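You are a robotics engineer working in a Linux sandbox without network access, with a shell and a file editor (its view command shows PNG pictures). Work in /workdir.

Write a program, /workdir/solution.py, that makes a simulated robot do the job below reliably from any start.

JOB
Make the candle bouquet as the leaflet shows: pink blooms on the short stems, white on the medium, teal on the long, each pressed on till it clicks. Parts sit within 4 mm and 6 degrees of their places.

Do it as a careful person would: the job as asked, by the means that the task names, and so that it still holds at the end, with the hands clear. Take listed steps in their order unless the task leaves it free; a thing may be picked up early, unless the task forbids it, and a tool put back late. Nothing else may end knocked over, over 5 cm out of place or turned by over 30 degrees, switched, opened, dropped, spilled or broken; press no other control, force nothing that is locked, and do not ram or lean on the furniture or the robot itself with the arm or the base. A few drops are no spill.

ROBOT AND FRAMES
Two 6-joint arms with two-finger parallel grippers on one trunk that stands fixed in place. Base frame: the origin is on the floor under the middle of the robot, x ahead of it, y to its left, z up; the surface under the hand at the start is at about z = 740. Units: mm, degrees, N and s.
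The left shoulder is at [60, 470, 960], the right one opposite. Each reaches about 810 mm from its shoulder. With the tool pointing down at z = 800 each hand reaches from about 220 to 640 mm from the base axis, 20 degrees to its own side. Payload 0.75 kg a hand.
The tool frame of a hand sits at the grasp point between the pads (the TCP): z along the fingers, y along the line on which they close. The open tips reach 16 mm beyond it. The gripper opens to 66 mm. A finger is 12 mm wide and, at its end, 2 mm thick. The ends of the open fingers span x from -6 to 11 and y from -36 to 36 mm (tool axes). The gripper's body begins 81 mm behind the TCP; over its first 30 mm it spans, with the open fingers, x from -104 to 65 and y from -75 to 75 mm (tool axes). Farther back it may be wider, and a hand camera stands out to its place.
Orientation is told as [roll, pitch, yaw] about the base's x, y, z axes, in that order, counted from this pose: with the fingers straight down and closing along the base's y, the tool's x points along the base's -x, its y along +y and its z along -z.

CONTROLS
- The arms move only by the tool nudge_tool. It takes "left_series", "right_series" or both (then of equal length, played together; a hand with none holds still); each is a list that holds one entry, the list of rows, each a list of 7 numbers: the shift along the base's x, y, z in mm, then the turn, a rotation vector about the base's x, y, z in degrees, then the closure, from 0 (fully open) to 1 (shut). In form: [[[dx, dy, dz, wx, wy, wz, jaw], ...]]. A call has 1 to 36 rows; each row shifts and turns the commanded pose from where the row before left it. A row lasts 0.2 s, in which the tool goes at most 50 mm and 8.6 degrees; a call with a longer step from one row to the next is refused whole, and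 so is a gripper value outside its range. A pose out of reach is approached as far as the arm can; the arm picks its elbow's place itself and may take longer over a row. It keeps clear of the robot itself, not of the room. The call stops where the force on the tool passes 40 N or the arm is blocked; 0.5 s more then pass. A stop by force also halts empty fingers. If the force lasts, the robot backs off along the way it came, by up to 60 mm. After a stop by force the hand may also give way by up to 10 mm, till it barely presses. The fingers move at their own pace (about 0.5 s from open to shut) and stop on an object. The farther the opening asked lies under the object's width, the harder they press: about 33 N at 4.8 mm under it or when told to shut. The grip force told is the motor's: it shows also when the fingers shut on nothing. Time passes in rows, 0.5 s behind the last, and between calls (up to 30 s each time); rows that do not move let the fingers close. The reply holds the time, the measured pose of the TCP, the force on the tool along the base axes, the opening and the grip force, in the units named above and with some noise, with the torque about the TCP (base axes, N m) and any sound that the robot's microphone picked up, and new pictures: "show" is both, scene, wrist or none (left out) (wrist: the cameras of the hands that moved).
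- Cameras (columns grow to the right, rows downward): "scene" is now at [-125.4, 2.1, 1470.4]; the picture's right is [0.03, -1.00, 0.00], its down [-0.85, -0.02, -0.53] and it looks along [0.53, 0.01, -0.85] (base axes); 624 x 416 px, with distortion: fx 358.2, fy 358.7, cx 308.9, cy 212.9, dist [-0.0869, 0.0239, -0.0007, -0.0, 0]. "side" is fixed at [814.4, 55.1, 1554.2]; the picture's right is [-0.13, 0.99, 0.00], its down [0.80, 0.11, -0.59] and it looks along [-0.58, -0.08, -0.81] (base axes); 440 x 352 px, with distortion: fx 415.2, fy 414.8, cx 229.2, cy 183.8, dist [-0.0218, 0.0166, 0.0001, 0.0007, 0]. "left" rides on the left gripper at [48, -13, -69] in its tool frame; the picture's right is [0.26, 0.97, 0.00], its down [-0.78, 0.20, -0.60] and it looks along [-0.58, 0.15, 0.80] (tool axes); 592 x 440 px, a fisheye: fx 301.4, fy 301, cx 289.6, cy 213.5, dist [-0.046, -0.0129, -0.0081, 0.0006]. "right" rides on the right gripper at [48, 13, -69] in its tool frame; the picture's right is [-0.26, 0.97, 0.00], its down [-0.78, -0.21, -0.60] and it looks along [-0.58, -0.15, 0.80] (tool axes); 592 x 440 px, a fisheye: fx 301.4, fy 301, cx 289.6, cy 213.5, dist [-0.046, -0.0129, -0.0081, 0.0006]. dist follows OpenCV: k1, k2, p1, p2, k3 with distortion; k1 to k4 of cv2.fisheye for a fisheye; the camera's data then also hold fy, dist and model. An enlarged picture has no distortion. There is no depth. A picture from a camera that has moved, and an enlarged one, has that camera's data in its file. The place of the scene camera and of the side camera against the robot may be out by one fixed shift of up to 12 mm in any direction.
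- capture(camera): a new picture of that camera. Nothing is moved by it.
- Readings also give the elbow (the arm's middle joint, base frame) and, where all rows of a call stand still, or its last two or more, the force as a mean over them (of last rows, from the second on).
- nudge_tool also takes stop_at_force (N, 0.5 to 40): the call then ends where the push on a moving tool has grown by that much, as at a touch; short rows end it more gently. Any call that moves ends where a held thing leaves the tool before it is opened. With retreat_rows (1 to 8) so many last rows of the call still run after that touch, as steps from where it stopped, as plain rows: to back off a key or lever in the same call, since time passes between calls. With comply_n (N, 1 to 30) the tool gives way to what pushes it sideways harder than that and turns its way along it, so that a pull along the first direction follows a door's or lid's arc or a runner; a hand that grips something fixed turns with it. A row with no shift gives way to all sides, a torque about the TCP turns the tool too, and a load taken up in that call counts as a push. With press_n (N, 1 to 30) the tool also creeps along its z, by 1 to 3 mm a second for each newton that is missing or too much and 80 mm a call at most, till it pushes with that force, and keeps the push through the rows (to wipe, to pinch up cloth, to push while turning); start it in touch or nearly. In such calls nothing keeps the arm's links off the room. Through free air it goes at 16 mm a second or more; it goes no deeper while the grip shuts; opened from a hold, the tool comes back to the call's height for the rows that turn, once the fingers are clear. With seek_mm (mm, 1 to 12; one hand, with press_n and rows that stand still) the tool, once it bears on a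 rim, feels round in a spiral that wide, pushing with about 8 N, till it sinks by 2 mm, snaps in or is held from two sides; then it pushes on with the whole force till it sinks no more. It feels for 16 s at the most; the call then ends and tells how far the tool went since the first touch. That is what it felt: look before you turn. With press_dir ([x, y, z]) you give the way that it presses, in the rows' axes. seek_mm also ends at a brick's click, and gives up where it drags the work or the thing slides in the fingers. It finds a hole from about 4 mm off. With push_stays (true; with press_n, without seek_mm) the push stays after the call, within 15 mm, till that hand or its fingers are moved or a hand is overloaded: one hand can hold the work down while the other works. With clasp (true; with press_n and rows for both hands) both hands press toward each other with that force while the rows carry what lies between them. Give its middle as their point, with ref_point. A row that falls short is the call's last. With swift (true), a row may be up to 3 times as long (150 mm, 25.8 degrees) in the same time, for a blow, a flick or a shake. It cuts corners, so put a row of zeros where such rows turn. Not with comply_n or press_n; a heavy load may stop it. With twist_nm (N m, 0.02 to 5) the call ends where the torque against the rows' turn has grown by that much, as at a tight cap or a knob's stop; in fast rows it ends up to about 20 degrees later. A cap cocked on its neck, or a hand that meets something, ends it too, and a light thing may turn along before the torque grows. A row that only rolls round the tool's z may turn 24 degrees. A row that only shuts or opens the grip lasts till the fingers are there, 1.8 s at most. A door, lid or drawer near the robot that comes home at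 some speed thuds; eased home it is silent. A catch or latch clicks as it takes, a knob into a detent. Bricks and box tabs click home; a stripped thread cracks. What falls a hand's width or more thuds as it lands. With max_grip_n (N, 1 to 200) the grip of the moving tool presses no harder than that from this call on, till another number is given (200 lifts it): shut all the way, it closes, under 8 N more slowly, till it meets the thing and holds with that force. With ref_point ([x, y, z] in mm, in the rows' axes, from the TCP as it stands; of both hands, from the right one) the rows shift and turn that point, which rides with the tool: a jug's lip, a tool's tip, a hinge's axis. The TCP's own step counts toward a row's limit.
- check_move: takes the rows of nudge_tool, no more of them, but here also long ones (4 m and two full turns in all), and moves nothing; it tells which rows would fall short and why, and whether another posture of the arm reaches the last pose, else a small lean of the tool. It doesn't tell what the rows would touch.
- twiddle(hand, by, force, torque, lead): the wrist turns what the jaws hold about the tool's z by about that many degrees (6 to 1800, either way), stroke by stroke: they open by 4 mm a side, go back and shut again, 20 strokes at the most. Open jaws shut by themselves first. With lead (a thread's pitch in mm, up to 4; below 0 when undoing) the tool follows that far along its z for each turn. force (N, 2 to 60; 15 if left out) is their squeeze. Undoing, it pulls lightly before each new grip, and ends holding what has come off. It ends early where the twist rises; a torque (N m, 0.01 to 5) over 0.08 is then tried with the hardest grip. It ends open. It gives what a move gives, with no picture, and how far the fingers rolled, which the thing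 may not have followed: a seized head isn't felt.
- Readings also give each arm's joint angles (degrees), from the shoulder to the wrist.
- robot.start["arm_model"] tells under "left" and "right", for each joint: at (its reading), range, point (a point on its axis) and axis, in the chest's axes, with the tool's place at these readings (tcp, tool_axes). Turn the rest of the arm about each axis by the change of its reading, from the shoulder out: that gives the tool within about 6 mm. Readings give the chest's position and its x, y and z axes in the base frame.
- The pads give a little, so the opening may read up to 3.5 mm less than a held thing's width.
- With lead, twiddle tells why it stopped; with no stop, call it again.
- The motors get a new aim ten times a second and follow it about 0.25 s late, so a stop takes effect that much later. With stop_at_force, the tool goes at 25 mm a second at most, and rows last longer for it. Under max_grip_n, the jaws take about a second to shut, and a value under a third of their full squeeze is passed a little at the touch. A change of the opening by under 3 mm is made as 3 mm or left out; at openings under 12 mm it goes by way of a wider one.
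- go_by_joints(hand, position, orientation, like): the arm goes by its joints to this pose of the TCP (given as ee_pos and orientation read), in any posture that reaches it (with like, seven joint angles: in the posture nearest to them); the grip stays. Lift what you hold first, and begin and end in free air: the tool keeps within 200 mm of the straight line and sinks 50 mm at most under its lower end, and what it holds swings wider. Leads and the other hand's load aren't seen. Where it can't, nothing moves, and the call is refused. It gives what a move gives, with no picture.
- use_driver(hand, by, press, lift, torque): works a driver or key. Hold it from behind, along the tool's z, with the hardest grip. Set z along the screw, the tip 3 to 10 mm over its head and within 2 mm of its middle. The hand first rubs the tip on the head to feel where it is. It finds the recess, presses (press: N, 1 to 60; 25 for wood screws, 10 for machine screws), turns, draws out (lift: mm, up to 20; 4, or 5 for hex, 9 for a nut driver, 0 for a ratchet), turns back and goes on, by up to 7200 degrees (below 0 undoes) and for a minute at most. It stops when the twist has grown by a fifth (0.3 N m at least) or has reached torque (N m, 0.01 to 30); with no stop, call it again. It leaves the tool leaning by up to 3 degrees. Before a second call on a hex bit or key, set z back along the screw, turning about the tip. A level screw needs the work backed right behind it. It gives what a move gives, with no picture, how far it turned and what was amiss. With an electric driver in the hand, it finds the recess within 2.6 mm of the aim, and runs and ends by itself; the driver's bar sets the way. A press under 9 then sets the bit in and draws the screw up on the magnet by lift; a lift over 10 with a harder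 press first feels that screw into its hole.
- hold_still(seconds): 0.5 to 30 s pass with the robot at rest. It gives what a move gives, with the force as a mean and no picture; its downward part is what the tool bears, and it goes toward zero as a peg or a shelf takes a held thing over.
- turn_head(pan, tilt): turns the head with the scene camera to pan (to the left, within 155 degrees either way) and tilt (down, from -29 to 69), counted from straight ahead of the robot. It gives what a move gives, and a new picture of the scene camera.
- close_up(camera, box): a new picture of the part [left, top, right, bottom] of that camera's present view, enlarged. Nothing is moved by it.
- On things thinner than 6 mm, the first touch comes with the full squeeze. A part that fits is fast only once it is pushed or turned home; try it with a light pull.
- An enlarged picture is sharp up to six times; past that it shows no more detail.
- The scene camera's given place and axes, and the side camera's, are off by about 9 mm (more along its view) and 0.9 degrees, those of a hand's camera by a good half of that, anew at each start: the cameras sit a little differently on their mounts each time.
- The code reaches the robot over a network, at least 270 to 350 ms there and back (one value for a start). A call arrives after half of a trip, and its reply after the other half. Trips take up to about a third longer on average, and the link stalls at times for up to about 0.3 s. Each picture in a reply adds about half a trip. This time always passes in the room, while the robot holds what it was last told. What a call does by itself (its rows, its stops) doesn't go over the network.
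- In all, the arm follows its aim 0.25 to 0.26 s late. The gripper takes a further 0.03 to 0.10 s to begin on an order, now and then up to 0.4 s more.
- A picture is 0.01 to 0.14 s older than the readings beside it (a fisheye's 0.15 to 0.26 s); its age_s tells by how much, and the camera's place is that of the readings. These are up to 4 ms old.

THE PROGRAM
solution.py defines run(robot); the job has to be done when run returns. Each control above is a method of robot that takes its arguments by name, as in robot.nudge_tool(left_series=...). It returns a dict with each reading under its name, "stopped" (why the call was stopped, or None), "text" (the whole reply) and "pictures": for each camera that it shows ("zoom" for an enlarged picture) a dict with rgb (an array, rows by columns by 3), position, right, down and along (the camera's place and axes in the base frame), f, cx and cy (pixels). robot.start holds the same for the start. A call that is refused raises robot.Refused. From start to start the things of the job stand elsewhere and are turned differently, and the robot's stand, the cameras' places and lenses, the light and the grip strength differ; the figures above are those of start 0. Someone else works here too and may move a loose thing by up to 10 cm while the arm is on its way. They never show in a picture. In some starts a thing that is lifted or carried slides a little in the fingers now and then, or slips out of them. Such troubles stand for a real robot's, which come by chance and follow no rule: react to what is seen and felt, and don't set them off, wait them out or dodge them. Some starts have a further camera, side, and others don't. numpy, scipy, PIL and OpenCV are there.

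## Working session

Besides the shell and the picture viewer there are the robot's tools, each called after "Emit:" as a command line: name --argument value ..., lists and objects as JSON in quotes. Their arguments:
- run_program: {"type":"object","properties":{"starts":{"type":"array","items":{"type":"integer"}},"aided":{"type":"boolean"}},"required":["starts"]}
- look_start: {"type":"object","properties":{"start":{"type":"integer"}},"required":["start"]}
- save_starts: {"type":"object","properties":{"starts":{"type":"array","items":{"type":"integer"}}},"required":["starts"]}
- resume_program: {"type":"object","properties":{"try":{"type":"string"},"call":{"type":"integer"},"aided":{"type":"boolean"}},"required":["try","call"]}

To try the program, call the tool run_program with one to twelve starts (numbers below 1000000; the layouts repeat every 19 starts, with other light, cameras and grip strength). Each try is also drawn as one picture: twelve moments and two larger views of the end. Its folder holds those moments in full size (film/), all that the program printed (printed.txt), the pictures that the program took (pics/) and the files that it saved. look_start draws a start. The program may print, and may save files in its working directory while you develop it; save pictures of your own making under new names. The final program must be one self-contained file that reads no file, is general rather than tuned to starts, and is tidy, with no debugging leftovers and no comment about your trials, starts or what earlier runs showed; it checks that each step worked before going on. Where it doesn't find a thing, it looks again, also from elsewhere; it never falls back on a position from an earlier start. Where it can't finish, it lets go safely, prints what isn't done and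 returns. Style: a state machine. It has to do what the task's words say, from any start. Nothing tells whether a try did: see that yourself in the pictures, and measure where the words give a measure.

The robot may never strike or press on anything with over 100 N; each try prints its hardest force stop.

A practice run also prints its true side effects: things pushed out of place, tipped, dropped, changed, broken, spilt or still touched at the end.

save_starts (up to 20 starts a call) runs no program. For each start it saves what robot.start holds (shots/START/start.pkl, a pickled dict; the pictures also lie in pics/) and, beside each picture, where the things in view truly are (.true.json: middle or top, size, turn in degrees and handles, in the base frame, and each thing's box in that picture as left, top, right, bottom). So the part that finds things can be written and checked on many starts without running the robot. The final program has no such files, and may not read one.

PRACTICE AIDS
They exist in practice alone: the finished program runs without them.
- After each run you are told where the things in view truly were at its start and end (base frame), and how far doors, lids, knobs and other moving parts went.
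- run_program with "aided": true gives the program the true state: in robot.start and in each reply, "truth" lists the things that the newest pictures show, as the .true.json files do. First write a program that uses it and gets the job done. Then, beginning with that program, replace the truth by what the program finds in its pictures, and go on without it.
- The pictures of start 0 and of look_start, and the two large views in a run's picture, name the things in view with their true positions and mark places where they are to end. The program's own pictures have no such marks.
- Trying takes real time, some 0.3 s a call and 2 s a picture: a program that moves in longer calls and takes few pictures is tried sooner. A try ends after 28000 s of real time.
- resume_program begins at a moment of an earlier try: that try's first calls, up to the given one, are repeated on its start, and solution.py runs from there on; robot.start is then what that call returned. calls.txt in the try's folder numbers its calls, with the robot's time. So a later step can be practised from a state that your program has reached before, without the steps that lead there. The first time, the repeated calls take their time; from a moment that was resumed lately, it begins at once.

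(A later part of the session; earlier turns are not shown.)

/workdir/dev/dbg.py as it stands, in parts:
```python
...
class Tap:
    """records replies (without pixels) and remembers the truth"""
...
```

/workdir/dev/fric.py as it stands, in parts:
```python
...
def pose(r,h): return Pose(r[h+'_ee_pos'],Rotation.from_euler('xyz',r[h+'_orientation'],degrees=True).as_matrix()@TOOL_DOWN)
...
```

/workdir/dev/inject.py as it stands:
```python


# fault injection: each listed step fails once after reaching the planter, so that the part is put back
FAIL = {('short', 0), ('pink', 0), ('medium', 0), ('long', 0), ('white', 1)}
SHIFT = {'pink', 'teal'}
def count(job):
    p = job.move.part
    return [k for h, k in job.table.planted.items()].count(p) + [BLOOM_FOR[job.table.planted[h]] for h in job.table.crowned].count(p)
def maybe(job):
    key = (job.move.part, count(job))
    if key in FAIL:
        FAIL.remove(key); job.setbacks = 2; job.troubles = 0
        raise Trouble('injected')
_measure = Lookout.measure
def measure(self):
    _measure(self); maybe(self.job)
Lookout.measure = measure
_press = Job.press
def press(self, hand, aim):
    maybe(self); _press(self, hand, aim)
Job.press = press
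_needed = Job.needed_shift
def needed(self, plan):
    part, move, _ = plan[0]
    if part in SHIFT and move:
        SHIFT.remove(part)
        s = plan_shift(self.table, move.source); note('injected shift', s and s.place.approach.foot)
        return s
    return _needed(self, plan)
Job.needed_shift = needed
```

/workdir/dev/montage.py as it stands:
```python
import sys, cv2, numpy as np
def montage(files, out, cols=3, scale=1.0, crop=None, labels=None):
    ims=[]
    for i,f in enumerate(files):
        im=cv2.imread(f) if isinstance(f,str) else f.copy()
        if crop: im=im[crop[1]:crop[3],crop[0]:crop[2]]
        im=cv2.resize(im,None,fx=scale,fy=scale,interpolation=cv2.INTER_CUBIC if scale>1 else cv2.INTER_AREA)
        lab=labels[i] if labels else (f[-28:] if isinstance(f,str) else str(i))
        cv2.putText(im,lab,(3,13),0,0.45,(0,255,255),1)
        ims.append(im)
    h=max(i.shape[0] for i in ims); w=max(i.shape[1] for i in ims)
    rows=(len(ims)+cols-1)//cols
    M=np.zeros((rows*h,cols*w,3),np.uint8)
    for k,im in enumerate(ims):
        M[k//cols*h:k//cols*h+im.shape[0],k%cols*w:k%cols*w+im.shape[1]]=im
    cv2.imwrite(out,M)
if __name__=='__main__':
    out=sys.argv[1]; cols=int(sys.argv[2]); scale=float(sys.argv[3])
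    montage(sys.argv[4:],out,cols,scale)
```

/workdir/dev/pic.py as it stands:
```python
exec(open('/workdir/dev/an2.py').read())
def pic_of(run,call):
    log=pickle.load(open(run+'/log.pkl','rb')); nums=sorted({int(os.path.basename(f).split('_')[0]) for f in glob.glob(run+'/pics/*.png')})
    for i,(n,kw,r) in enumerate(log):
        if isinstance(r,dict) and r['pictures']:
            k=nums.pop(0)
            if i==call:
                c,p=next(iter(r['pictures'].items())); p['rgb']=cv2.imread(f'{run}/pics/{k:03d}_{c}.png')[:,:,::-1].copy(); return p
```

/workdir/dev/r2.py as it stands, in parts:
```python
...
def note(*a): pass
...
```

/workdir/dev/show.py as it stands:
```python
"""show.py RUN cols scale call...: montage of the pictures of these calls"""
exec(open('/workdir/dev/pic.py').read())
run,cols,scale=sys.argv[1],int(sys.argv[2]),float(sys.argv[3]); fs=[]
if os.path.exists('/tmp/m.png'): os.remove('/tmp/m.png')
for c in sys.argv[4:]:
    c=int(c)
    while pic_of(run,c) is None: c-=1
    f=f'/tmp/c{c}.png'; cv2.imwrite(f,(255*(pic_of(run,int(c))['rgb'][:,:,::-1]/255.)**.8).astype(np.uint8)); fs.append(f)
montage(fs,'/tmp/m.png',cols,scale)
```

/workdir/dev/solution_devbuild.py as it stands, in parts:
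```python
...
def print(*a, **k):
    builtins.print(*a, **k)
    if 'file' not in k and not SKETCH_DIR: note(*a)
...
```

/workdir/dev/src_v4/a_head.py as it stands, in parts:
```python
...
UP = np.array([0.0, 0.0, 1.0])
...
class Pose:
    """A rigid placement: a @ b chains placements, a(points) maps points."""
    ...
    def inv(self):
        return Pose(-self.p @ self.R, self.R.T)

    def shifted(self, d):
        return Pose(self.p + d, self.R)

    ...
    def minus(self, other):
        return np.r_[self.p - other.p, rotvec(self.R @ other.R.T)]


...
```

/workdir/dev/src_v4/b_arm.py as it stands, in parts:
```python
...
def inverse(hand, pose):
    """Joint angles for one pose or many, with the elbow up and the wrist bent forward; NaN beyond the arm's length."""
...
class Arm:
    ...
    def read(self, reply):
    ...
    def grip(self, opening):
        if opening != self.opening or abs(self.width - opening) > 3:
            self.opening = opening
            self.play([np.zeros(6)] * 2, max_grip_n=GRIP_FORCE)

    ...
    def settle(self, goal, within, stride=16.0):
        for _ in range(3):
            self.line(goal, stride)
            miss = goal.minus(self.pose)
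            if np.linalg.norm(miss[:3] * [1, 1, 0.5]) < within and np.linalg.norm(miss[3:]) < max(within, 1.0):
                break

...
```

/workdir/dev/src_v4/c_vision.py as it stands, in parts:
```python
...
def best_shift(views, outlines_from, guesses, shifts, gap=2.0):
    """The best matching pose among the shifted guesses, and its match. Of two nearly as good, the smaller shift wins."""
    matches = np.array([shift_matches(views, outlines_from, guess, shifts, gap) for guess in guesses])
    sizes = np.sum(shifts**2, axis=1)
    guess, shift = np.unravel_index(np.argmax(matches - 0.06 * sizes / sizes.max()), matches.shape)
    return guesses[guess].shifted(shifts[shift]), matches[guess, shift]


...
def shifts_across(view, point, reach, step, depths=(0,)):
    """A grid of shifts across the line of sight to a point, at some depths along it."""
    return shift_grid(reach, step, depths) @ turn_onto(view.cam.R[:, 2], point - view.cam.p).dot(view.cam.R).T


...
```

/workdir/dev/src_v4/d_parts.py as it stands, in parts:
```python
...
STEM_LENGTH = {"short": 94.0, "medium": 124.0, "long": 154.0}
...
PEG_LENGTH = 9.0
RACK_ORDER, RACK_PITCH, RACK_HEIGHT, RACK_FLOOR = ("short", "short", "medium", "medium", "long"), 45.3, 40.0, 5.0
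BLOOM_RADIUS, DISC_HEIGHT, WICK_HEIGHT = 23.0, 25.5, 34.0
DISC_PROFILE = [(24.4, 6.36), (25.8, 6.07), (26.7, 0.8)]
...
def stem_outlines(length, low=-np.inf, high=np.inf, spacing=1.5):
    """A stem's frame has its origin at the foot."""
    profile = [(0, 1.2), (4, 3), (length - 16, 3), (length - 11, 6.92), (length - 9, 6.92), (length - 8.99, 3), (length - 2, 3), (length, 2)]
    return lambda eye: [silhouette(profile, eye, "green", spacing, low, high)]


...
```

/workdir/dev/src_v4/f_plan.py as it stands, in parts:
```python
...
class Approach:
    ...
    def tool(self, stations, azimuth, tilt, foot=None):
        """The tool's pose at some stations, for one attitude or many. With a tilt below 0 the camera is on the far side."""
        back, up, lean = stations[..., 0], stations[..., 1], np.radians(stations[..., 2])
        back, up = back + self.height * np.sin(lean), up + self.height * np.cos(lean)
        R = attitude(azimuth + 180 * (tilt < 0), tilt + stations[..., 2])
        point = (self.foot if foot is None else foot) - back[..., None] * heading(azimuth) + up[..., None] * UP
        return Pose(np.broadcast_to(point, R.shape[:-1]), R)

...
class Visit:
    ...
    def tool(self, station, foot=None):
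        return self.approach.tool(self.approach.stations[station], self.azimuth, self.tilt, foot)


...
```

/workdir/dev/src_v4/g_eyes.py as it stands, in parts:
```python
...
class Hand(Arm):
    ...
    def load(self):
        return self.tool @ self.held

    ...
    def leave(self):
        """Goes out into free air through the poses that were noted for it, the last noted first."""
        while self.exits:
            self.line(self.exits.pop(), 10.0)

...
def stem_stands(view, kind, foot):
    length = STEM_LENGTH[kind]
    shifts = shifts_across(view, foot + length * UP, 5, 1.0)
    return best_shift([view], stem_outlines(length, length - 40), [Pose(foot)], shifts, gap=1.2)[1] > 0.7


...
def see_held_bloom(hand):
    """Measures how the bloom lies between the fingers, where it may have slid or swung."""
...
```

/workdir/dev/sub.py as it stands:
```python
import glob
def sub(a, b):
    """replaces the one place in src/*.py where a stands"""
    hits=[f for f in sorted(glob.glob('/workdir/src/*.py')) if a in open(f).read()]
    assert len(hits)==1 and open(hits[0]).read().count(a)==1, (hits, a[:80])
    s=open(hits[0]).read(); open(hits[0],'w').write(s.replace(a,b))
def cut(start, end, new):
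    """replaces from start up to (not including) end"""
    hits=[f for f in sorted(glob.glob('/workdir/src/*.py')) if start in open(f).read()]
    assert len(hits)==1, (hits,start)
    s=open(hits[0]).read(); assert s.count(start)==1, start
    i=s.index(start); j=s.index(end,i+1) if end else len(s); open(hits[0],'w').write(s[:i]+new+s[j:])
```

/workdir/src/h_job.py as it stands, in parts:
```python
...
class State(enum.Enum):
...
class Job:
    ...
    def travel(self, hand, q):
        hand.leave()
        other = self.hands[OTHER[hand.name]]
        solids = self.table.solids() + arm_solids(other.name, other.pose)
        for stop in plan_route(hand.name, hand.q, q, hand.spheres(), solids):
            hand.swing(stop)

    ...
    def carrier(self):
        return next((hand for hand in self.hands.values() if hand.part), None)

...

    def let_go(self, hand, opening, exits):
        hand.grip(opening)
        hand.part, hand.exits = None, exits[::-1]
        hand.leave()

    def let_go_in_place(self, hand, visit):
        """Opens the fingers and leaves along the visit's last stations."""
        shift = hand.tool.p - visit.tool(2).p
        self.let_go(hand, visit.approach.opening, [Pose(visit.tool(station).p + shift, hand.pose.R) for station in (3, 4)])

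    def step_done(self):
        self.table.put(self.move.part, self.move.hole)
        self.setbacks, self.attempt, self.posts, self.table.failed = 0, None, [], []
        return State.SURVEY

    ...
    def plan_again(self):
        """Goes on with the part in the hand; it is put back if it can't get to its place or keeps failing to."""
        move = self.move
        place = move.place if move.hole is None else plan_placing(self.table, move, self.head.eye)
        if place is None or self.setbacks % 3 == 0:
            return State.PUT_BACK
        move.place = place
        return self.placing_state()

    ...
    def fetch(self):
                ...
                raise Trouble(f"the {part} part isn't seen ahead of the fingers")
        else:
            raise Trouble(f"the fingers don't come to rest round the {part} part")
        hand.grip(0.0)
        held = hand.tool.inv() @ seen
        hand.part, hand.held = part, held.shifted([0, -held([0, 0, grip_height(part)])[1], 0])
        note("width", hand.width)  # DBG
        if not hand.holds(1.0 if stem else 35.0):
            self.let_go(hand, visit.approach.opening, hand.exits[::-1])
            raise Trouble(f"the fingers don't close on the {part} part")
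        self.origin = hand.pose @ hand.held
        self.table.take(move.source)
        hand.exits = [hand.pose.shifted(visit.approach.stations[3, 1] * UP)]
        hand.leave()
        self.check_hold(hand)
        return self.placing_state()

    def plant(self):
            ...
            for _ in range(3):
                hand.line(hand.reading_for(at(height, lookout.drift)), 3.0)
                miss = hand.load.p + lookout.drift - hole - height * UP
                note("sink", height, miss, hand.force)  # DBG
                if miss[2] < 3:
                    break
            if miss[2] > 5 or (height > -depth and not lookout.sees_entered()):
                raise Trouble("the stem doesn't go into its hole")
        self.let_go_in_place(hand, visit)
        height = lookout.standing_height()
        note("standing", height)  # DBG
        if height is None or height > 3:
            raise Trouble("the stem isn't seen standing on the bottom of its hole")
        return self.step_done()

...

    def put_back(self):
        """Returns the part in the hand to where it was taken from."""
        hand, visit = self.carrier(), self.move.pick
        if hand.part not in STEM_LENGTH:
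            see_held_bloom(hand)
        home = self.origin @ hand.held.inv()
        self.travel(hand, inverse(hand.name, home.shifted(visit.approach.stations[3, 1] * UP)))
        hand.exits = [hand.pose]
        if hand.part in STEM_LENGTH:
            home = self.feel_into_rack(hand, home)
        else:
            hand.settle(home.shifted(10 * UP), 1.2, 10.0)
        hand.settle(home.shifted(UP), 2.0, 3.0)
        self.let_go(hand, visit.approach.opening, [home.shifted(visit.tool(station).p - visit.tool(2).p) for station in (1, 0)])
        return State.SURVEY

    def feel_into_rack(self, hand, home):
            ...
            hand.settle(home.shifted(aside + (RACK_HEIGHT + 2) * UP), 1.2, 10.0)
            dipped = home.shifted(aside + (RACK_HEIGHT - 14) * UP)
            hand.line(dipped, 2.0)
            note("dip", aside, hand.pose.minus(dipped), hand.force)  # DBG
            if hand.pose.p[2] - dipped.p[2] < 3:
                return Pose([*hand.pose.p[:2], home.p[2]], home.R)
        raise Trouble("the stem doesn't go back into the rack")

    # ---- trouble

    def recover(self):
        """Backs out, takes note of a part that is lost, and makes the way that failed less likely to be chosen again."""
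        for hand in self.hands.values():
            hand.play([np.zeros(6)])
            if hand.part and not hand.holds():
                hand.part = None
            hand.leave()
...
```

View /tmp/a.png

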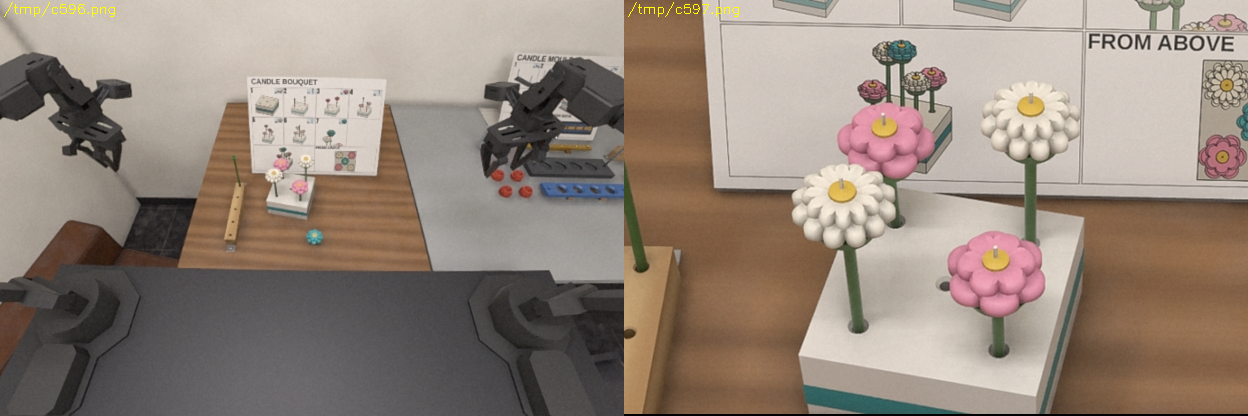

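```bash
cd /workdir && python3 - <<'EOF'
import pickle,numpy as np
np.set_printoptions(precision=1,suppress=True,linewidth=200)
L=pickle.load(open('runs/027_start37/log.pkl','rb'))
for i in list(range(37,45))+list(range(52,64)):
    n,kw,r=L[i]
    if n=='nudge_tool' and 'right_series' in kw:
        print(i,r['right_ee_pos'],r['right_orientation'],r['right_force'],r['right_grip_width'],r.get('heard'),[(t['centre'],t['tilt']) for t in r.get('truth') or [] if t['name']=='short stem'])
EOF
python3 dev/show.py runs/027_start38 1 1 598; cp /tmp/m.png /tmp/a.png; ls runs/027_start37/film; grep -n "^5[3-9] \|^6[0-3] " runs/027_start37/calls.txt
```

```text
38 [310.8, 167.0, 805.2] [-5.5, -40.1, 55.3] [-1.2, -5.9, 2.7] 5.8 None [([310.0, 160.0, 793.0], 0), ([355.0, 160.0, 792.0], 0)]
39 [311.5, 169.0, 865.7] [-5.6, -40.0, 55.3] [0.4, 0.4, -4.0] 5.8 None [([310.0, 163.0, 854.0], 0), ([355.0, 160.0, 792.0], 0)]
40 [298.5, 124.2, 1043.2] [-6.0, -39.6, 55.6] [1.4, 5.9, -1.7] 5.8 None [([295.0, 118.0, 1031.0], 1), ([355.0, 160.0, 792.0], 0)]
41 [428.7, 82.2, 907.0] [-3.8, -44.2, 72.4] [1.2, 1.3, 2.6] 5.8 None [([433.0, 76.0, 899.0], 6), ([355.0, 160.0, 792.0], 0)]
53 [302.3, 148.0, 958.1] [-6.2, -39.0, 56.1] [-2.8, -11.4, -0.4] 5.8 None [([299.0, 141.0, 946.0], 2), ([355.0, 160.0, 792.0], 0)]
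54 [312.1, 162.8, 864.0] [-5.8, -39.9, 55.4] [0.4, 0.3, 2.1] 5.8 None [([311.0, 156.0, 852.0], 1), ([355.0, 160.0, 792.0], 0)]
55 [311.7, 168.3, 851.7] [-4.8, -40.9, 54.8] [-0.8, -3.7, 2.8] 5.8 None [([311.0, 162.0, 839.0], 1), ([355.0, 160.0, 792.0], 0)]
56 [310.7, 166.0, 847.0] [-5.6, -40.1, 55.1] [-1.1, -7.5, 0.9] 5.8 None [([310.0, 159.0, 835.0], 0), ([355.0, 160.0, 792.0], 0)]
57 [311.3, 164.3, 829.3] [-5.8, -39.8, 55.3] [-0.9, -4.9, 4.6] 5.8 None [([310.0, 157.0, 817.0], 1), ([355.0, 160.0, 792.0], 0)]
58 [314.4, 166.8, 814.7] [-5.1, -41.4, 55.3] [-0.1, 0.1, 5.7] 3.2 None [([312.0, 158.0, 817.0], 2), ([355.0, 160.0, 792.0], 0)]
59 [313.5, 166.3, 814.8] [-5.4, -41.1, 55.5] [0.2, -1.4, 9.5] 3.2 None [([311.0, 157.0, 817.0], 2), ([355.0, 160.0, 792.0], 0)]
60 [313.4, 165.7, 814.5] [-5.3, -40.9, 55.0] [1.7, 2.3, 11.4] 3.2 None [([311.0, 157.0, 817.0], 2), ([355.0, 160.0, 792.0], 0)]
61 [308.0, 162.3, 797.7] [-5.7, -39.3, 55.3] [-0.1, 0.7, 1.1] 26.1 None [([296.0, 212.0, 746.0], 88), ([355.0, 160.0, 792.0], 0)]
62 [297.4, 141.3, 820.8] [-5.5, -39.8, 54.9] [3.9, 12.2, -4.0] 26.1 None [([281.0, 222.0, 745.0], 87), ([355.0, 160.0, 792.0], 0)]
63 [281.9, 125.1, 871.2] [-5.6, -39.7, 55.1] [2.1, 9.5, -3.7] 26.1 None [([281.0, 222.0, 745.0], 87), ([355.0, 160.0, 792.0], 0)]
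00_0s.png
01_20s.png
02_75s.png
03_98s.png
04_125s.png
05_161s.png
06_231s.png
07_286s.png
08_345s.png
09_413s.png
10_522s.png
11_561s.png
53:53 132.8 s nudge_tool
54:54 135.0 s nudge_tool
55:55 136.4 s nudge_tool
56:56 137.9 s nudge_tool
57:57 140.7 s nudge_tool
58:58 144.0 s nudge_tool
59:59 145.9 s nudge_tool
60:60 147.7 s nudge_tool
61:61 149.2 s nudge_tool
62:62 151.1 s nudge_tool
63:63 153.4 s nudge_tool
```

View /tmp/a.png

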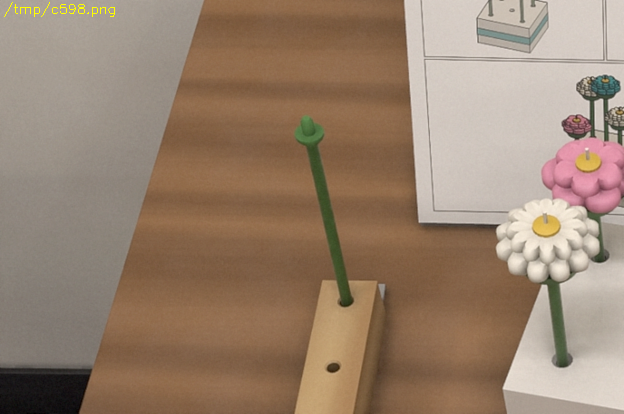

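```bash
cd /workdir && cat dev/replay.py; cat dev/pic.py | head -30
```

```text
"""replay.py RUNDIR [own]: reruns the program on recorded replies, drawing the fits into /tmp/sk"""
import sys, os, shutil
exec(open('/workdir/dev/an2.py').read())
d = sys.argv[1]
if len(sys.argv) > 2 and sys.argv[2] == 'own': exec(compile(open(d + '/solution.py').read(), 'solution', 'exec'))
else: exec(compile(open('/workdir/dev/dbg.py').read(), 'dbg', 'exec'))
SKETCH_DIR = '/tmp/sk'; shutil.rmtree(SKETCH_DIR, ignore_errors=True); os.makedirs(SKETCH_DIR)
class End(BaseException): pass
class Fake:
    class Refused(Exception): pass
    def __init__(self):
        self.log = pickle.load(open(d + '/log.pkl', 'rb')); self.i = 0; self.nums = sorted({int(os.path.basename(f).split('_')[0]) for f in glob.glob(d + '/pics/*.png')}); self.start = self.reply('start')
    def reply(self, name):
        if name != 'nudge_tool':
            while self.i < len(self.log) and (self.log[self.i][0] == 'nudge_tool' or (self.log[self.i][0] != name and self.log[self.i][1] == dict(camera='scene'))): self.reply(self.log[self.i][0])
        elif self.i < len(self.log) and self.log[self.i][0] != name:
            self.extra += 1
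            if self.extra > 40: raise End(f'{self.i} {name}')
            return dict(self.last, heard='')
        if self.i >= len(self.log) or self.log[self.i][0] != name: raise End(f'{self.i} {name}')
        self.extra = 0; Tap.calls = self.i
        if name == 'nudge_tool' and isinstance(self.log[self.i][2], dict): self.last = self.log[self.i][2]
        r = self.log[self.i][2]
        if isinstance(r, str): self.i += 1; raise self.Refused(r)
        n = self.nums.pop(0) if r['pictures'] else 0
        for c, p in r['pictures'].items(): p['rgb'] = cv2.imread(f'{d}/pics/{n:03d}_{c}.png')[:, :, ::-1].copy()
        self.i += 1; return r
    def __getattr__(self, name):
        def call(**kw):
            if name == 'nudge_tool':
                r = self.reply(name)
                j = self.i
                while j < len(self.log) and self.log[j][0] == 'nudge_tool': j += 1
                return r
            r = self.reply(name)
            for h in JOB[0].hands.values(): Arm.read(h, dict(self.last, heard=''))
            return r
        return call
JOB = []
_init = Job.__init__
def _job_init(self, robot): JOB.append(self); _init(self, robot)
Job.__init__ = _job_init
try: run(Fake())
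except End as e: print('diverged at', e)
exec(open('/workdir/dev/an2.py').read())
def pic_of(run,call):
    log=pickle.load(open(run+'/log.pkl','rb')); nums=sorted({int(os.path.basename(f).split('_')[0]) for f in glob.glob(run+'/pics/*.png')})
    for i,(n,kw,r) in enumerate(log):
        if isinstance(r,dict) and r['pictures']:
            k=nums.pop(0)
            if i==call:
                c,p=next(iter(r['pictures'].items())); p['rgb']=cv2.imread(f'{run}/pics/{k:03d}_{c}.png')[:,:,::-1].copy(); return p
```

```bash
cd /workdir && cat > /tmp/t1.py <<'EOF'
exec(open('/workdir/dev/an2.py').read())
exec(compile(open('/workdir/dev/dbg.py').read(), 'dbg', 'exec'))
src=open('/workdir/dev/replay.py').read()
_ss=stem_stands
def stem_stands(view,kind,foot):
    L=STEM_LENGTH[kind]
    for reach in (5,12):
        p,m=best_shift([view], stem_outlines(L, L - 40), [Pose(foot)], shifts_across(view, foot + L * UP, reach, 1.0), gap=1.2)
        print('STANDS',Tap.calls,kind,foot,reach,p.p-foot,round(m,2))
    return _ss(view,kind,foot)
EOF
sed -e "s#^else: exec(compile(open('/workdir/dev/dbg.py').read(), 'dbg', 'exec'))#else: exec(open('/tmp/t1.py').read()); exec(open('/workdir/dev/inject.py').read())#" dev/replay.py > /tmp/rp.py; timeout 570 python3 /tmp/rp.py runs/027_start38 2>&1 | grep "STANDS\|diverged" | head -40
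```

```text
STANDS 61 short [412.82  21.65 760.  ] 5 [0. 0. 0.] 0.0
STANDS 61 short [412.82  21.65 760.  ] 12 [0. 0. 0.] 0.0
STANDS 62 short [498.35  76.9  760.  ] 5 [0. 0. 0.] 0.0
STANDS 62 short [498.35  76.9  760.  ] 12 [0. 0. 0.] 0.0
STANDS 63 short [309.8 215.  745. ] 5 [0.67 0.97 0.78] 0.98
STANDS 63 short [309.8 215.  745. ] 12 [0.67 0.97 0.78] 0.98
STANDS 333 medium [427.9   91.91 760.  ] 5 [0. 0. 0.] 0.0
STANDS 333 medium [427.9   91.91 760.  ] 12 [0. 0. 0.] 0.0
STANDS 334 medium [483.31   6.49 760.  ] 5 [0. 0. 0.] 0.0
STANDS 334 medium [483.31   6.49 760.  ] 12 [0. 0. 0.] 0.0
STANDS 335 medium [400.4 215.  745. ] 5 [-1.52  0.02 -1.3 ] 0.99
STANDS 335 medium [400.4 215.  745. ] 12 [-1.52  0.02 -1.3 ] 0.99
STANDS 597 long [455.28  49.1  760.  ] 5 [0. 0. 0.] 0.0
STANDS 597 long [455.28  49.1  760.  ] 12 [ 5.59 -0.02  5.72] 0.08
STANDS 598 long [491. 215. 745.] 5 [ 2.74 -3.93  1.43] 0.67
STANDS 598 long [491. 215. 745.] 12 [ 2.9  -4.9   1.24] 0.98
STANDS 616 long [455.21  49.09 760.  ] 5 [0. 0. 0.] 0.0
STANDS 616 long [455.21  49.09 760.  ] 12 [ 4.89 -0.01  5.01] 0.07
STANDS 617 long [491. 215. 745.] 5 [ 2.74 -3.93  1.43] 0.67
STANDS 617 long [491. 215. 745.] 12 [ 2.9  -4.9   1.24] 0.98
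STANDS 634 long [455.16  49.09 760.  ] 5 [0. 0. 0.] 0.0
STANDS 634 long [455.16  49.09 760.  ] 12 [ 4.89 -0.01  5.01] 0.07
STANDS 635 long [491. 215. 745.] 5 [ 2.74 -3.93  1.43] 0.67
STANDS 635 long [491. 215. 745.] 12 [ 2.9  -4.9   1.24] 0.98
STANDS 652 long [455.22  49.1  760.  ] 5 [0. 0. 0.] 0.0
STANDS 652 long [455.22  49.1  760.  ] 12 [ 4.89 -0.01  5.01] 0.07
STANDS 653 long [491. 215. 745.] 5 [ 2.74 -3.93  1.43] 0.66
STANDS 653 long [491. 215. 745.] 12 [ 2.9  -4.9   1.24] 0.98
STANDS 670 long [455.24  49.1  760.  ] 5 [0. 0. 0.] 0.0
STANDS 670 long [455.24  49.1  760.  ] 12 [ 4.89 -0.01  5.01] 0.08
STANDS 671 long [491. 215. 745.] 5 [ 2.74 -3.93  1.43] 0.67
STANDS 671 long [491. 215. 745.] 12 [ 2.9  -4.9   1.24] 0.98
STANDS 688 long [455.21  49.09 760.  ] 5 [0. 0. 0.] 0.0
STANDS 688 long [455.21  49.09 760.  ] 12 [ 4.89 -0.01  5.01] 0.07
STANDS 689 long [491. 215. 745.] 5 [ 2.74 -3.93  1.43] 0.67
STANDS 689 long [491. 215. 745.] 12 [ 2.9  -4.9   1.24] 0.98
```

```bash
cd /workdir && python3 - <<'EOF'
import sys; sys.path.insert(0,'dev')
from sub import *
cut('''    def put_back(self):''','''    # ---- trouble''','''    def put_back(self):
        """Returns the part in the hand to where it was taken from; the next survey tells whether it stands there."""
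        hand, visit = self.carrier(), self.move.pick
        stem = hand.part in STEM_LENGTH
        if not stem:
            see_held_bloom(hand)
        home = self.origin @ hand.held.inv()
        self.travel(hand, inverse(hand.name, home.shifted(visit.approach.stations[3, 1] * UP)))
        hand.exits = [hand.pose]
        for height in SLOT_DEPTH + np.array([10, 3, -3, -14]) if stem else (10, 1):
            hand.settle(home.shifted(height * UP), 1.0, 3.0)
            note("back", height, hand.pose.minus(home.shifted(height * UP)), hand.force, hand.width)  # DBG
        self.let_go_in_place(hand, visit, (1, 0))
        return State.SURVEY

''')
cut('''    def let_go(self, hand''','''    def step_done''','''    def let_go(self, hand, visit, stations):
        """Opens the fingers and leaves along these stations of the visit."""
        shift = hand.tool.p - visit.tool(2).p
        hand.grip(visit.approach.opening)
        hand.part, hand.exits = None, [Pose(visit.tool(station).p + shift, hand.pose.R) for station in stations[::-1]]
        hand.leave()

''')
s=open('src/h_job.py').read()
s=s.replace("self.let_go_in_place(hand, visit, (1, 0))","self.let_go(hand, visit, (1, 0))").replace("self.let_go_in_place(hand, visit)","self.let_go(hand, visit, (3, 4))")
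s=s.replace("self.let_go(hand, visit.approach.opening, hand.exits[::-1])","self.let_go(hand, visit, (1, 0))")
open('src/h_job.py','w').write(s)
sub("self.setbacks % 3 == 0","self.setbacks % 4 == 0")
sub("shifts = shifts_across(view, foot + length * UP, 5, 1.0)","shifts = shifts_across(view, foot + length * UP, 10, 1.0)")
sub('''RACK_ORDER, RACK_PITCH, RACK_HEIGHT, RACK_FLOOR = ("short", "short", "medium", "medium", "long"), 45.3, 40.0, 5.0
''','''RACK_ORDER, RACK_PITCH, RACK_FLOOR, SLOT_DEPTH = ("short", "short", "medium", "medium", "long"), 45.3, 5.0, 25.0
RACK_HEIGHT = RACK_FLOOR + SLOT_DEPTH + 10.0  # with some room over it
''')
EOF
grep -n "let_go" src/h_job.py
sed -i "s/^FAIL = .*/FAIL = {('short', 0), ('short', 1), ('pink', 0), ('medium', 0), ('medium', 1), ('long', 0)}/; s/^SHIFT = .*/SHIFT = {'white'}/; s/job.setbacks = 2/job.setbacks = 3/" dev/inject.py; dev/build.sh dev/inject.py
```

```text
72:    def let_go(self, hand, visit, stations):
278:            self.let_go(hand, visit, (1, 0))
320:        self.let_go(hand, visit, (3, 4))
360:        self.let_go(hand, visit, (3, 4))
388:        self.let_go(hand, visit, (3, 4))
414:        self.let_go(hand, visit, (1, 0))
```

Emit:
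run_program --starts '[37,38,40]' --aided true

```text
start 37: the program ran to its end; ended at 1444 s after 750 calls; force stops 0; side effects: none; picture: runs/028_start37/film.png
truly, at the start (base frame, mm): planter block middle [449.0, 43.0, 770.0], turned 159.0 degrees; short stem middle [310.0, 160.0, 792.0], turned -90.0 degrees; short stem middle [355.0, 160.0, 792.0], turned -90.0 degrees; medium stem middle [399.0, 160.0, 807.0], turned -90.0 degrees; medium stem middle [445.0, 161.0, 807.0], turned -90.0 degrees; long stem middle [492.0, 159.0, 822.0], turned -90.0 degrees; pink bloom candle middle [271.0, 49.0, 753.0], turned 70.0 degrees; pink bloom candle middle [439.0, -317.0, 753.0], turned 119.0 degrees; white bloom candle middle [268.0, -51.0, 753.0], turned -11.0 degrees; white bloom candle middle [292.0, -250.0, 753.0], turned 85.0 degrees; teal bloom candle middle [321.0, -149.0, 753.0], turned 96.0 degrees; bouquet leaflet middle [655.0, 5.0, 873.0], turned -89.0 degrees
truly, at the end (base frame, mm): planter block middle [449.0, 43.0, 770.0], turned 160.0 degrees; short stem middle [470.0, -4.0, 807.0], turned -64.0 degrees; short stem middle [427.0, 89.0, 807.0], turned -109.0 degrees; medium stem middle [402.0, 21.0, 822.0], turned -117.0 degrees; medium stem middle [494.0, 64.0, 822.0], turned -107.0 degrees; long stem middle [449.0, 43.0, 837.0], turned -79.0 degrees; pink bloom candle middle [426.0, 88.0, 858.0], turned 121.0 degrees; pink bloom candle middle [470.0, -4.0, 858.0], turned 179.0 degrees; white bloom candle middle [492.0, 65.0, 888.0], turned 51.0 degrees; white bloom candle middle [402.0, 20.0, 888.0], turned 63.0 degrees; teal bloom candle middle [450.0, 43.0, 918.0], turned 121.0 degrees
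Trouble: injected
Trouble: injected
Trouble: the pink part isn't where it was seen
Trouble: injected
Trouble: injected
Trouble: injected
Trouble: injected
The bouquet is finished.
cpu 135 calls 750 time 1439.5

start 38: the program ran to its end; ended at 1372 s after 742 calls; force stops 1, the hardest at 40 N; side effects: none; picture: runs/028_start38/film.png
truly, at the start (base frame, mm): planter block middle [455.0, 44.0, 770.0], turned 79.0 degrees; short stem middle [310.0, 210.0, 792.0], turned -90.0 degrees; short stem middle [355.0, 210.0, 792.0], turned -90.0 degrees; medium stem middle [399.0, 210.0, 807.0], turned -90.0 degrees; medium stem middle [446.0, 211.0, 807.0], turned -90.0 degrees; long stem middle [492.0, 209.0, 822.0], turned -90.0 degrees; pink bloom candle middle [309.0, -139.0, 753.0], turned 49.0 degrees; pink bloom candle middle [421.0, -117.0, 753.0], turned -10.0 degrees; white bloom candle middle [251.0, 25.0, 753.0], turned 3.0 degrees; white bloom candle middle [506.0, -233.0, 753.0], turned -73.0 degrees; teal bloom candle middle [316.0, -26.0, 753.0], turned 175.0 degrees; bouquet leaflet middle [665.0, -27.0, 873.0], turned -91.0 degrees
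truly, at the end (base frame, mm): planter block middle [454.0, 45.0, 770.0], turned 78.0 degrees; short stem middle [497.0, 72.0, 807.0], turned -86.0 degrees; short stem middle [411.0, 17.0, 807.0], turned -132.0 degrees; medium stem middle [481.0, 1.0, 822.0], turned -73.0 degrees; medium stem middle [428.0, 87.0, 822.0], turned -166.0 degrees; long stem middle [456.0, 45.0, 837.0], turned -83.0 degrees; pink bloom candle middle [495.0, 71.0, 858.0], turned 20.0 degrees; pink bloom candle middle [411.0, 15.0, 858.0], turned 34.0 degrees; white bloom candle middle [479.0, 0.0, 888.0], turned -62.0 degrees; white bloom candle middle [429.0, 86.0, 888.0], turned -12.0 degrees; teal bloom candle middle [457.0, 45.0, 918.0], turned 131.0 degrees
Trouble: injected
Trouble: injected
Trouble: injected
Trouble: injected
Trouble: injected
Trouble: the left arm's move ended early: stopped in row 6 (left hand): the force on the tool passed its limit at 40 N (the readings are from after the stop); the commanded pose is now the measured one
Trouble: the left arm's move ended early: stopped in row 5 (left hand): the held thing left the tool; the commanded pose is now the measured one
Trouble: injected
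The bouquet is finished.
cpu 129 calls 742 time 1368.6

start 40: the program ran to its end; ended at 1373 s after 764 calls; force stops 1, the hardest at 40 N; side effects: none; picture: runs/028_start40/film.png
truly, at the start (base frame, mm): planter block middle [443.0, -61.0, 770.0], turned 86.0 degrees; short stem middle [360.0, 160.0, 792.0], turned -90.0 degrees; short stem middle [405.0, 160.0, 792.0], turned -90.0 degrees; medium stem middle [449.0, 160.0, 807.0], turned -90.0 degrees; medium stem middle [495.0, 161.0, 807.0], turned -90.0 degrees; long stem middle [542.0, 159.0, 822.0], turned -90.0 degrees; pink bloom candle middle [558.0, 10.0, 753.0], turned -102.0 degrees; pink bloom candle middle [460.0, -272.0, 753.0], turned 138.0 degrees; white bloom candle middle [400.0, 50.0, 753.0], turned 100.0 degrees; white bloom candle middle [576.0, -63.0, 753.0], turned 86.0 degrees; teal bloom candle middle [313.0, -206.0, 753.0], turned -66.0 degrees
truly, at the end (base frame, mm): planter block middle [443.0, -60.0, 770.0], turned 86.0 degrees; short stem middle [405.0, -95.0, 807.0], turned -59.0 degrees; short stem middle [480.0, -26.0, 807.0], turned -45.0 degrees; medium stem middle [476.0, -100.0, 822.0], turned -77.0 degrees; medium stem middle [410.0, -23.0, 822.0], turned -111.0 degrees; long stem middle [441.0, -60.0, 837.0], turned -123.0 degrees; pink bloom candle middle [479.0, -26.0, 858.0], turned -175.0 degrees; pink bloom candle middle [405.0, -96.0, 858.0], turned 162.0 degrees; white bloom candle middle [410.0, -24.0, 888.0], turned 132.0 degrees; white bloom candle middle [476.0, -101.0, 888.0], turned 25.0 degrees; teal bloom candle middle [439.0, -60.0, 918.0], turned -83.0 degrees
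Trouble: injected
Trouble: the right arm's move ended early: stopped in row 6 (right hand): the force on the tool passed its limit at 40 N (the readings are from after the stop); the commanded pose is now the measured one
Trouble: injected
Trouble: injected
Trouble: the pink part isn't where it was seen
Trouble: injected
Trouble: injected
Trouble: the fingers don't come to rest round the white part
Trouble: injected
The bouquet is finished.
cpu 129 calls 764 time 1369.7
```

```bash
cd /workdir; for s in 38 40; do echo == $s; grep -n "back \|== PUT_BACK\|== SET_DOWN\|Trouble\|injected shift\|\] move " runs/028_start$s/notes.txt | cut -c1-130 | awk '/Trouble: the|move/ || /back 11/'; done; n=$(grep -n "don't come to rest" runs/028_start40/notes.txt | cut -d: -f1); sed -n "$((n-17)),$((n))p" runs/028_start40/notes.txt | cut -c1-170
python3 - <<'EOF'
import pickle,numpy as np
np.set_printoptions(precision=1,suppress=True,linewidth=200)
for s in (38,40):
    L=pickle.load(open(f'/workdir/runs/028_start{s}/log.pkl','rb'))
    for i,(n,kw,r) in enumerate(L):
        if isinstance(r,dict) and r.get('stopped') and '40 N' in r['stopped']:
            h='left' if 'left_series' in kw else 'right'
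            for j in range(i-2,i+7):
                n,kw,r=L[j]
                if n=='nudge_tool' and h+'_series' in kw:
                    p=np.array(r[h+'_ee_pos']); st=[t for t in r.get('truth') or [] if 'stem' in t['name']]
                    t=min(st,key=lambda t:np.linalg.norm(t['centre'][:2]-p[:2])) if st else None
                    print(s,j,p,r[h+'_orientation'],r[h+'_force'],r[h+'_grip_width'],(r.get('stopped') or '')[:60],t and (t['name'],t['centre'],t['tilt']))
EOF
```

```text
== 38
18:[25 47s] move short left ('slot', 0) 2 40.0 -75.59 -81.81 1.8
46:[55 133s] back 11.0 [-0.2  -0.2   0.2  -0.39 -0.1  -0.3 ] [-3.3  0.7  2.5] 5.8
52:[66 145s] move short left ('slot', 0) 4 40.0 -75.59 -66.89 1.01
91:[102 227s] move short left ('slot', 1) 2 40.0 -70.83 -81.81 1.81
121:[136 306s] back 11.0 [ 0.1   0.    0.4  -0.16 -0.45 -0.37] [0.5 0.  2.8] 5.8
127:[147 317s] move short left ('slot', 1) 2 40.0 -70.83 -111.8 2.89
171:[183 388s] move pink left ('loose', 0) 4 35.0 -82.61 -51.93 0.69
210:[230 474s] move pink right ('loose', 1) 4 45.0 78.95 51.3 1.13
245:[266 540s] move pink right ('loose', 0) 2 35.0 9.84 54.49 0.83
280:[301 600s] move medium left ('slot', 2) 1 35.0 -71.84 -70.72 0.28
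310:[335 674s] back 11.0 [ 0.2   0.8  -0.1  -0.14  0.12  0.18] [-6.2  3.   1.1] 5.8
316:[346 685s] move medium left ('slot', 2) 3 30.0 -66.84 -42.7 0.45
374:[389 764s] move medium left ('slot', 3) 1 35.0 -63.47 -70.71 0.26
404:[421 834s] back 11.0 [-0.3   0.2  -0.5  -0.2   0.16  0.21] [ 0.  -0.7  2.5] 5.8
410:[432 844s] move medium left ('slot', 3) 1 30.0 -63.47 -15.71 1.11
424:[444 871s] Trouble: the left arm's move ended early: stopped in row 6 (left hand): the force on the tool passed its limit at 4
428:[447 875s] Trouble: the left arm's move ended early: stopped in row 5 (left hand): the held thing left the tool; the commanded
435:[457 882s] move medium left ('slot', 3) 1 30.0 34.03 -15.71 2.46
492:[500 954s] move white right ('loose', 0) None 45.0 -1.3 15.0 1.31
515:[529 1007s] move white right ('loose', 0) 1 40.0 11.3 56.83 0.83
554:[569 1073s] move white right ('loose', 0) 3 40.0 114.07 48.49 0.96
592:[613 1148s] move long left ('slot', 4) 0 35.0 -55.61 -56.79 1.78
623:[652 1224s] back 11.0 [-0.1  -0.2  -0.6  -0.06  0.25  0.02] [0.4 0.5 2.2] 6.0
629:[662 1233s] move long left ('slot', 4) 0 35.0 -55.61 -31.79 2.84
687:[705 1306s] move teal right ('loose', 0) 0 40.0 95.47 52.78 0.83
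== 40
18:[25 47s] move short left ('slot', 0) 2 40.0 -74.64 -73.05 1.76
49:[58 133s] back 11.0 [ 0.5  -0.3  -0.2   0.14 -0.12  0.23] [-3.4  3.   2.9] 6.1
55:[69 144s] move short right ('slot', 0) 2 50.0 44.61 72.91 2.54
69:[82 189s] Trouble: the right arm's move ended early: stopped in row 6 (right hand): the force on the tool passed its limit at 4
115:[123 257s] move short left ('slot', 1) 4 40.0 -75.67 -79.11 1.09
146:[161 337s] back 11.0 [-0.2   0.3   0.1   0.15  0.2   0.17] [-0.2  0.4 -4.4] 6.1
152:[172 348s] move short left ('slot', 1) 4 35.0 -75.67 -24.11 2.67
205:[215 426s] move pink right ('loose', 0) 4 40.0 -7.87 61.83 0.87
245:[260 505s] move pink right ('loose', 0) 2 40.0 -7.63 17.92 0.95
282:[299 570s] move pink left ('loose', 3) 4 35.0 -77.11 -49.11 4.62
285:[303 584s] Trouble: the pink part isn't where it was seen
292:[311 594s] move pink left ('loose', 2) 4 30.0 7.0 -49.11 1.9
329:[354 663s] move medium left ('slot', 2) 3 50.0 -62.26 -68.25 2.57
359:[389 742s] back 11.0 [ 1.2  -0.3   1.4  -0.04 -0.53  0.24] [ 4.9 -3.3 -3.6] 4.6
365:[400 754s] move medium left ('slot', 2) 3 40.0 -67.26 -43.25 4.36
423:[444 834s] move medium left ('slot', 3) 1 35.0 -59.31 -64.03 0.15
453:[477 904s] back 11.0 [-0.2  -0.1   0.1   0.08  0.06  0.2 ] [ 2.5 -0.3  2.4] 5.2
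459:[488 913s] move medium left ('slot', 3) 1 35.0 -59.31 -89.03 0.99
512:[529 982s] move white left ('loose', 0) None 50.0 -25.3 -88.92 1.72
526:[545 1012s] Trouble: the fingers don't come to rest round the white part
533:[554 1026s] move white left ('loose', 0) 1 30.0 -80.3 -54.04 1.61
570:[593 1088s] move white right ('loose', 1) 3 40.0 83.61 22.22 6.32
609:[636 1156s] move long left ('slot', 4) 0 35.0 -46.74 -48.61 1.62
640:[673 1230s] back 11.0 [-0.    0.3   0.3   0.02  0.26  0.09] [-1.6  0.   1.7] 5.8
646:[683 1239s] move long left ('slot', 4) 0 35.0 -46.74 -73.61 2.85
697:[725 1308s] move teal right ('loose', 0) 0 40.0 76.96 62.36 0.82
[529 982s]    errors [('pl', [2, 8]), ('lo', [3, 11]), ('wh', [2, 8]), ('te', [1, 8]), ('wh', [0, 5])]
[529 982s] == PLAN
[529 982s] injected shift [290.   0. 740.]
[529 982s] move white left ('loose', 0) None 50.0 -25.3 -88.92 1.72
[529 982s] == FETCH
[532 997s] bloom [-6.12  2.24  3.56 -0.31  1.24  0.  ] 72 0.96 [0.96 0.43 0.45 0.58 0.59 1.  ]
[532 997s] station 0 seen [402.64  56.01 742.66] planned [402.  58. 740.] miss [-0.24 -3.44 11.36 -0.74  0.16  0.4 ] trim [-3.12  1.04  2.06]
[532 997s] station 1 seen [402.64  56.01 742.66] planned [402.  58. 740.] miss [ 17.84 -11.99 -28.64  -0.74   0.16   0.4 ] trim [-3.12  1.04  2.06]
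[535 1001s] bloom [-1.89 -0.21  0.38 -0.5   1.51 -0.  ] 72 0.97 [0.66 0.27 0.19 0.39 0.43 1.  ]
[535 1001s] station 2 seen [402.13  54.41 743.19] planned [402.  58. 740.] miss [ -0.57  -2.39 -25.31  -0.08   0.1    0.08] trim [-3.12  1.04  2.06]
[539 1006s] bloom [ 2.63 -1.54 -0.1  -0.41  1.16 -0.  ] 59 0.74 [1.28 0.41 0.07 0.43 0.63 1.  ]
[539 1006s] station 2 seen [409.73  52.57 743.06] planned [402.  58. 740.] miss [ 7.63 -1.13 -0.84  0.29 -0.16  0.12] trim [-3.12  1.04  2.06]
[541 1008s] bloom [ 2.54 -0.52  0.3  -0.32  0.96 -0.  ] 60 0.77 [1.49 0.52 0.07 0.44 0.62 1.  ]
[541 1008s] station 2 seen [415.12  50.53 742.81] planned [402.  58. 740.] miss [ 6.32 -2.07  0.31 -0.02 -0.25  0.21] trim [-3.12  1.04  2.06]
[543 1010s] bloom [ 3.55 -0.76  0.15 -0.44  1.72 -0.  ] 65 0.76 [1.25 0.43 0.04 0.35 0.52 1.  ]
[543 1010s] station 2 seen [419.79  47.88 743.19] planned [402.  58. 740.] miss [ 3.69 -3.02  2.29 -0.28 -0.04 -0.08] trim [-3.12  1.04  2.06]
[545 1012s] bloom [-9.23  2.49  0.69 -0.36  0.4   0.  ] 54 0.68 [1.18 0.46 0.07 0.46 0.59 1.  ]
[545 1012s] Trouble: the fingers don't come to rest round the white part
38 443 [449.4 211.9 838.8] [-5.1, -35.8, -61.6] [4.0, -3.7, -0.5] 5.5  ('medium stem', [445.0, 213.0, 807.0], 3)
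38 444 [448.  214.1 842.9] [-5.3, -33.1, -63.3] [2.7, -0.1, -0.2] 6.2 stopped in row 6 (left hand): the force on the tool passed i ('medium stem', [445.0, 213.0, 808.0], 3)
38 445 [448.1 214.1 843. ] [-5.3, -33.2, -63.3] [3.0, -1.4, 0.6] 6.2  ('medium stem', [445.0, 213.0, 808.0], 3)
38 447 [421.  229.1 888.8] [-12.5, -28.4, -57.2] [0.2, -0.3, 0.3] 0.0 stopped in row 5 (left hand): the held thing left the tool;  ('medium stem', [448.0, 210.0, 807.0], 3)
38 448 [421.  229.1 888.8] [-12.5, -28.4, -57.2] [0.4, 0.0, 0.4] 0.0  ('medium stem', [448.0, 210.0, 807.0], 3)
38 450 [ 303.3  397.8 1050. ] [0.4, 0.1, -20.2] [3.8, -1.6, 0.3] 0.0  ('medium stem', [448.0, 210.0, 807.0], 3)
40 81 [356.8 164.3 808.1] [6.2, -50.5, 38.7] [-0.5, -3.6, 0.7] 3.5  ('short stem', [362.0, 159.0, 796.0], 3)
40 82 [352.5 161.3 809.2] [4.4, -47.9, 40.6] [1.8, 2.7, -2.7] 4.6 stopped in row 6 (right hand): the force on the tool passed  ('short stem', [359.0, 158.0, 797.0], 4)
40 84 [352.6 161.3 809.3] [4.4, -47.9, 40.5] [0.3, 1.2, 0.9] 4.6  ('short stem', [359.0, 158.0, 797.0], 4)
40 85 [352.  164.8 913.7] [4.0, -47.6, 41.3] [1.7, 5.1, -3.9] 4.6  ('short stem', [357.0, 161.0, 900.0], 3)
40 86 [ 299.9 -399.8 1067.4] [0.5, -1.0, 19.5] [4.8, 2.4, 0.8] 4.9  ('short stem', [292.0, -404.0, 1060.0], 46)
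```

```bash
cd /workdir && python3 - <<'EOF'
import pickle,numpy as np
L=pickle.load(open('/workdir/runs/028_start40/log.pkl','rb'))
for j in range(532,552):
    n,kw,r=L[j]
    if isinstance(r,dict) and r.get('truth') and n!='nudge_tool':
        print(j,n,r.get('left_ee_pos'),[(t['centre'],t['tilt']) for t in r['truth'] if t['name'].startswith('white') and t['centre'][0]<500])
EOF
python3 dev/show.py runs/028_start40 4 0.7 535 539 543 545; grep -h "\] move [pwt]" runs/02[1278]*/notes.txt runs/015*/notes.txt | awk '{print $(NF-3)}' | sort -n | uniq -c
```

```text
532 close_up None [([400.0, 50.0, 753.0], 0)]
535 close_up None [([400.0, 50.0, 753.0], 0)]
539 close_up None [([400.0, 50.0, 753.0], 0)]
541 close_up None [([400.0, 50.0, 753.0], 0)]
543 close_up None [([400.0, 50.0, 753.0], 0)]
545 close_up None [([400.0, 50.0, 753.0], 0)]
551 close_up None [([400.0, 50.0, 753.0], 0)]
      1 20.0
      2 25.0
     12 30.0
     75 35.0
     75 40.0
      9 45.0
      3 50.0
```

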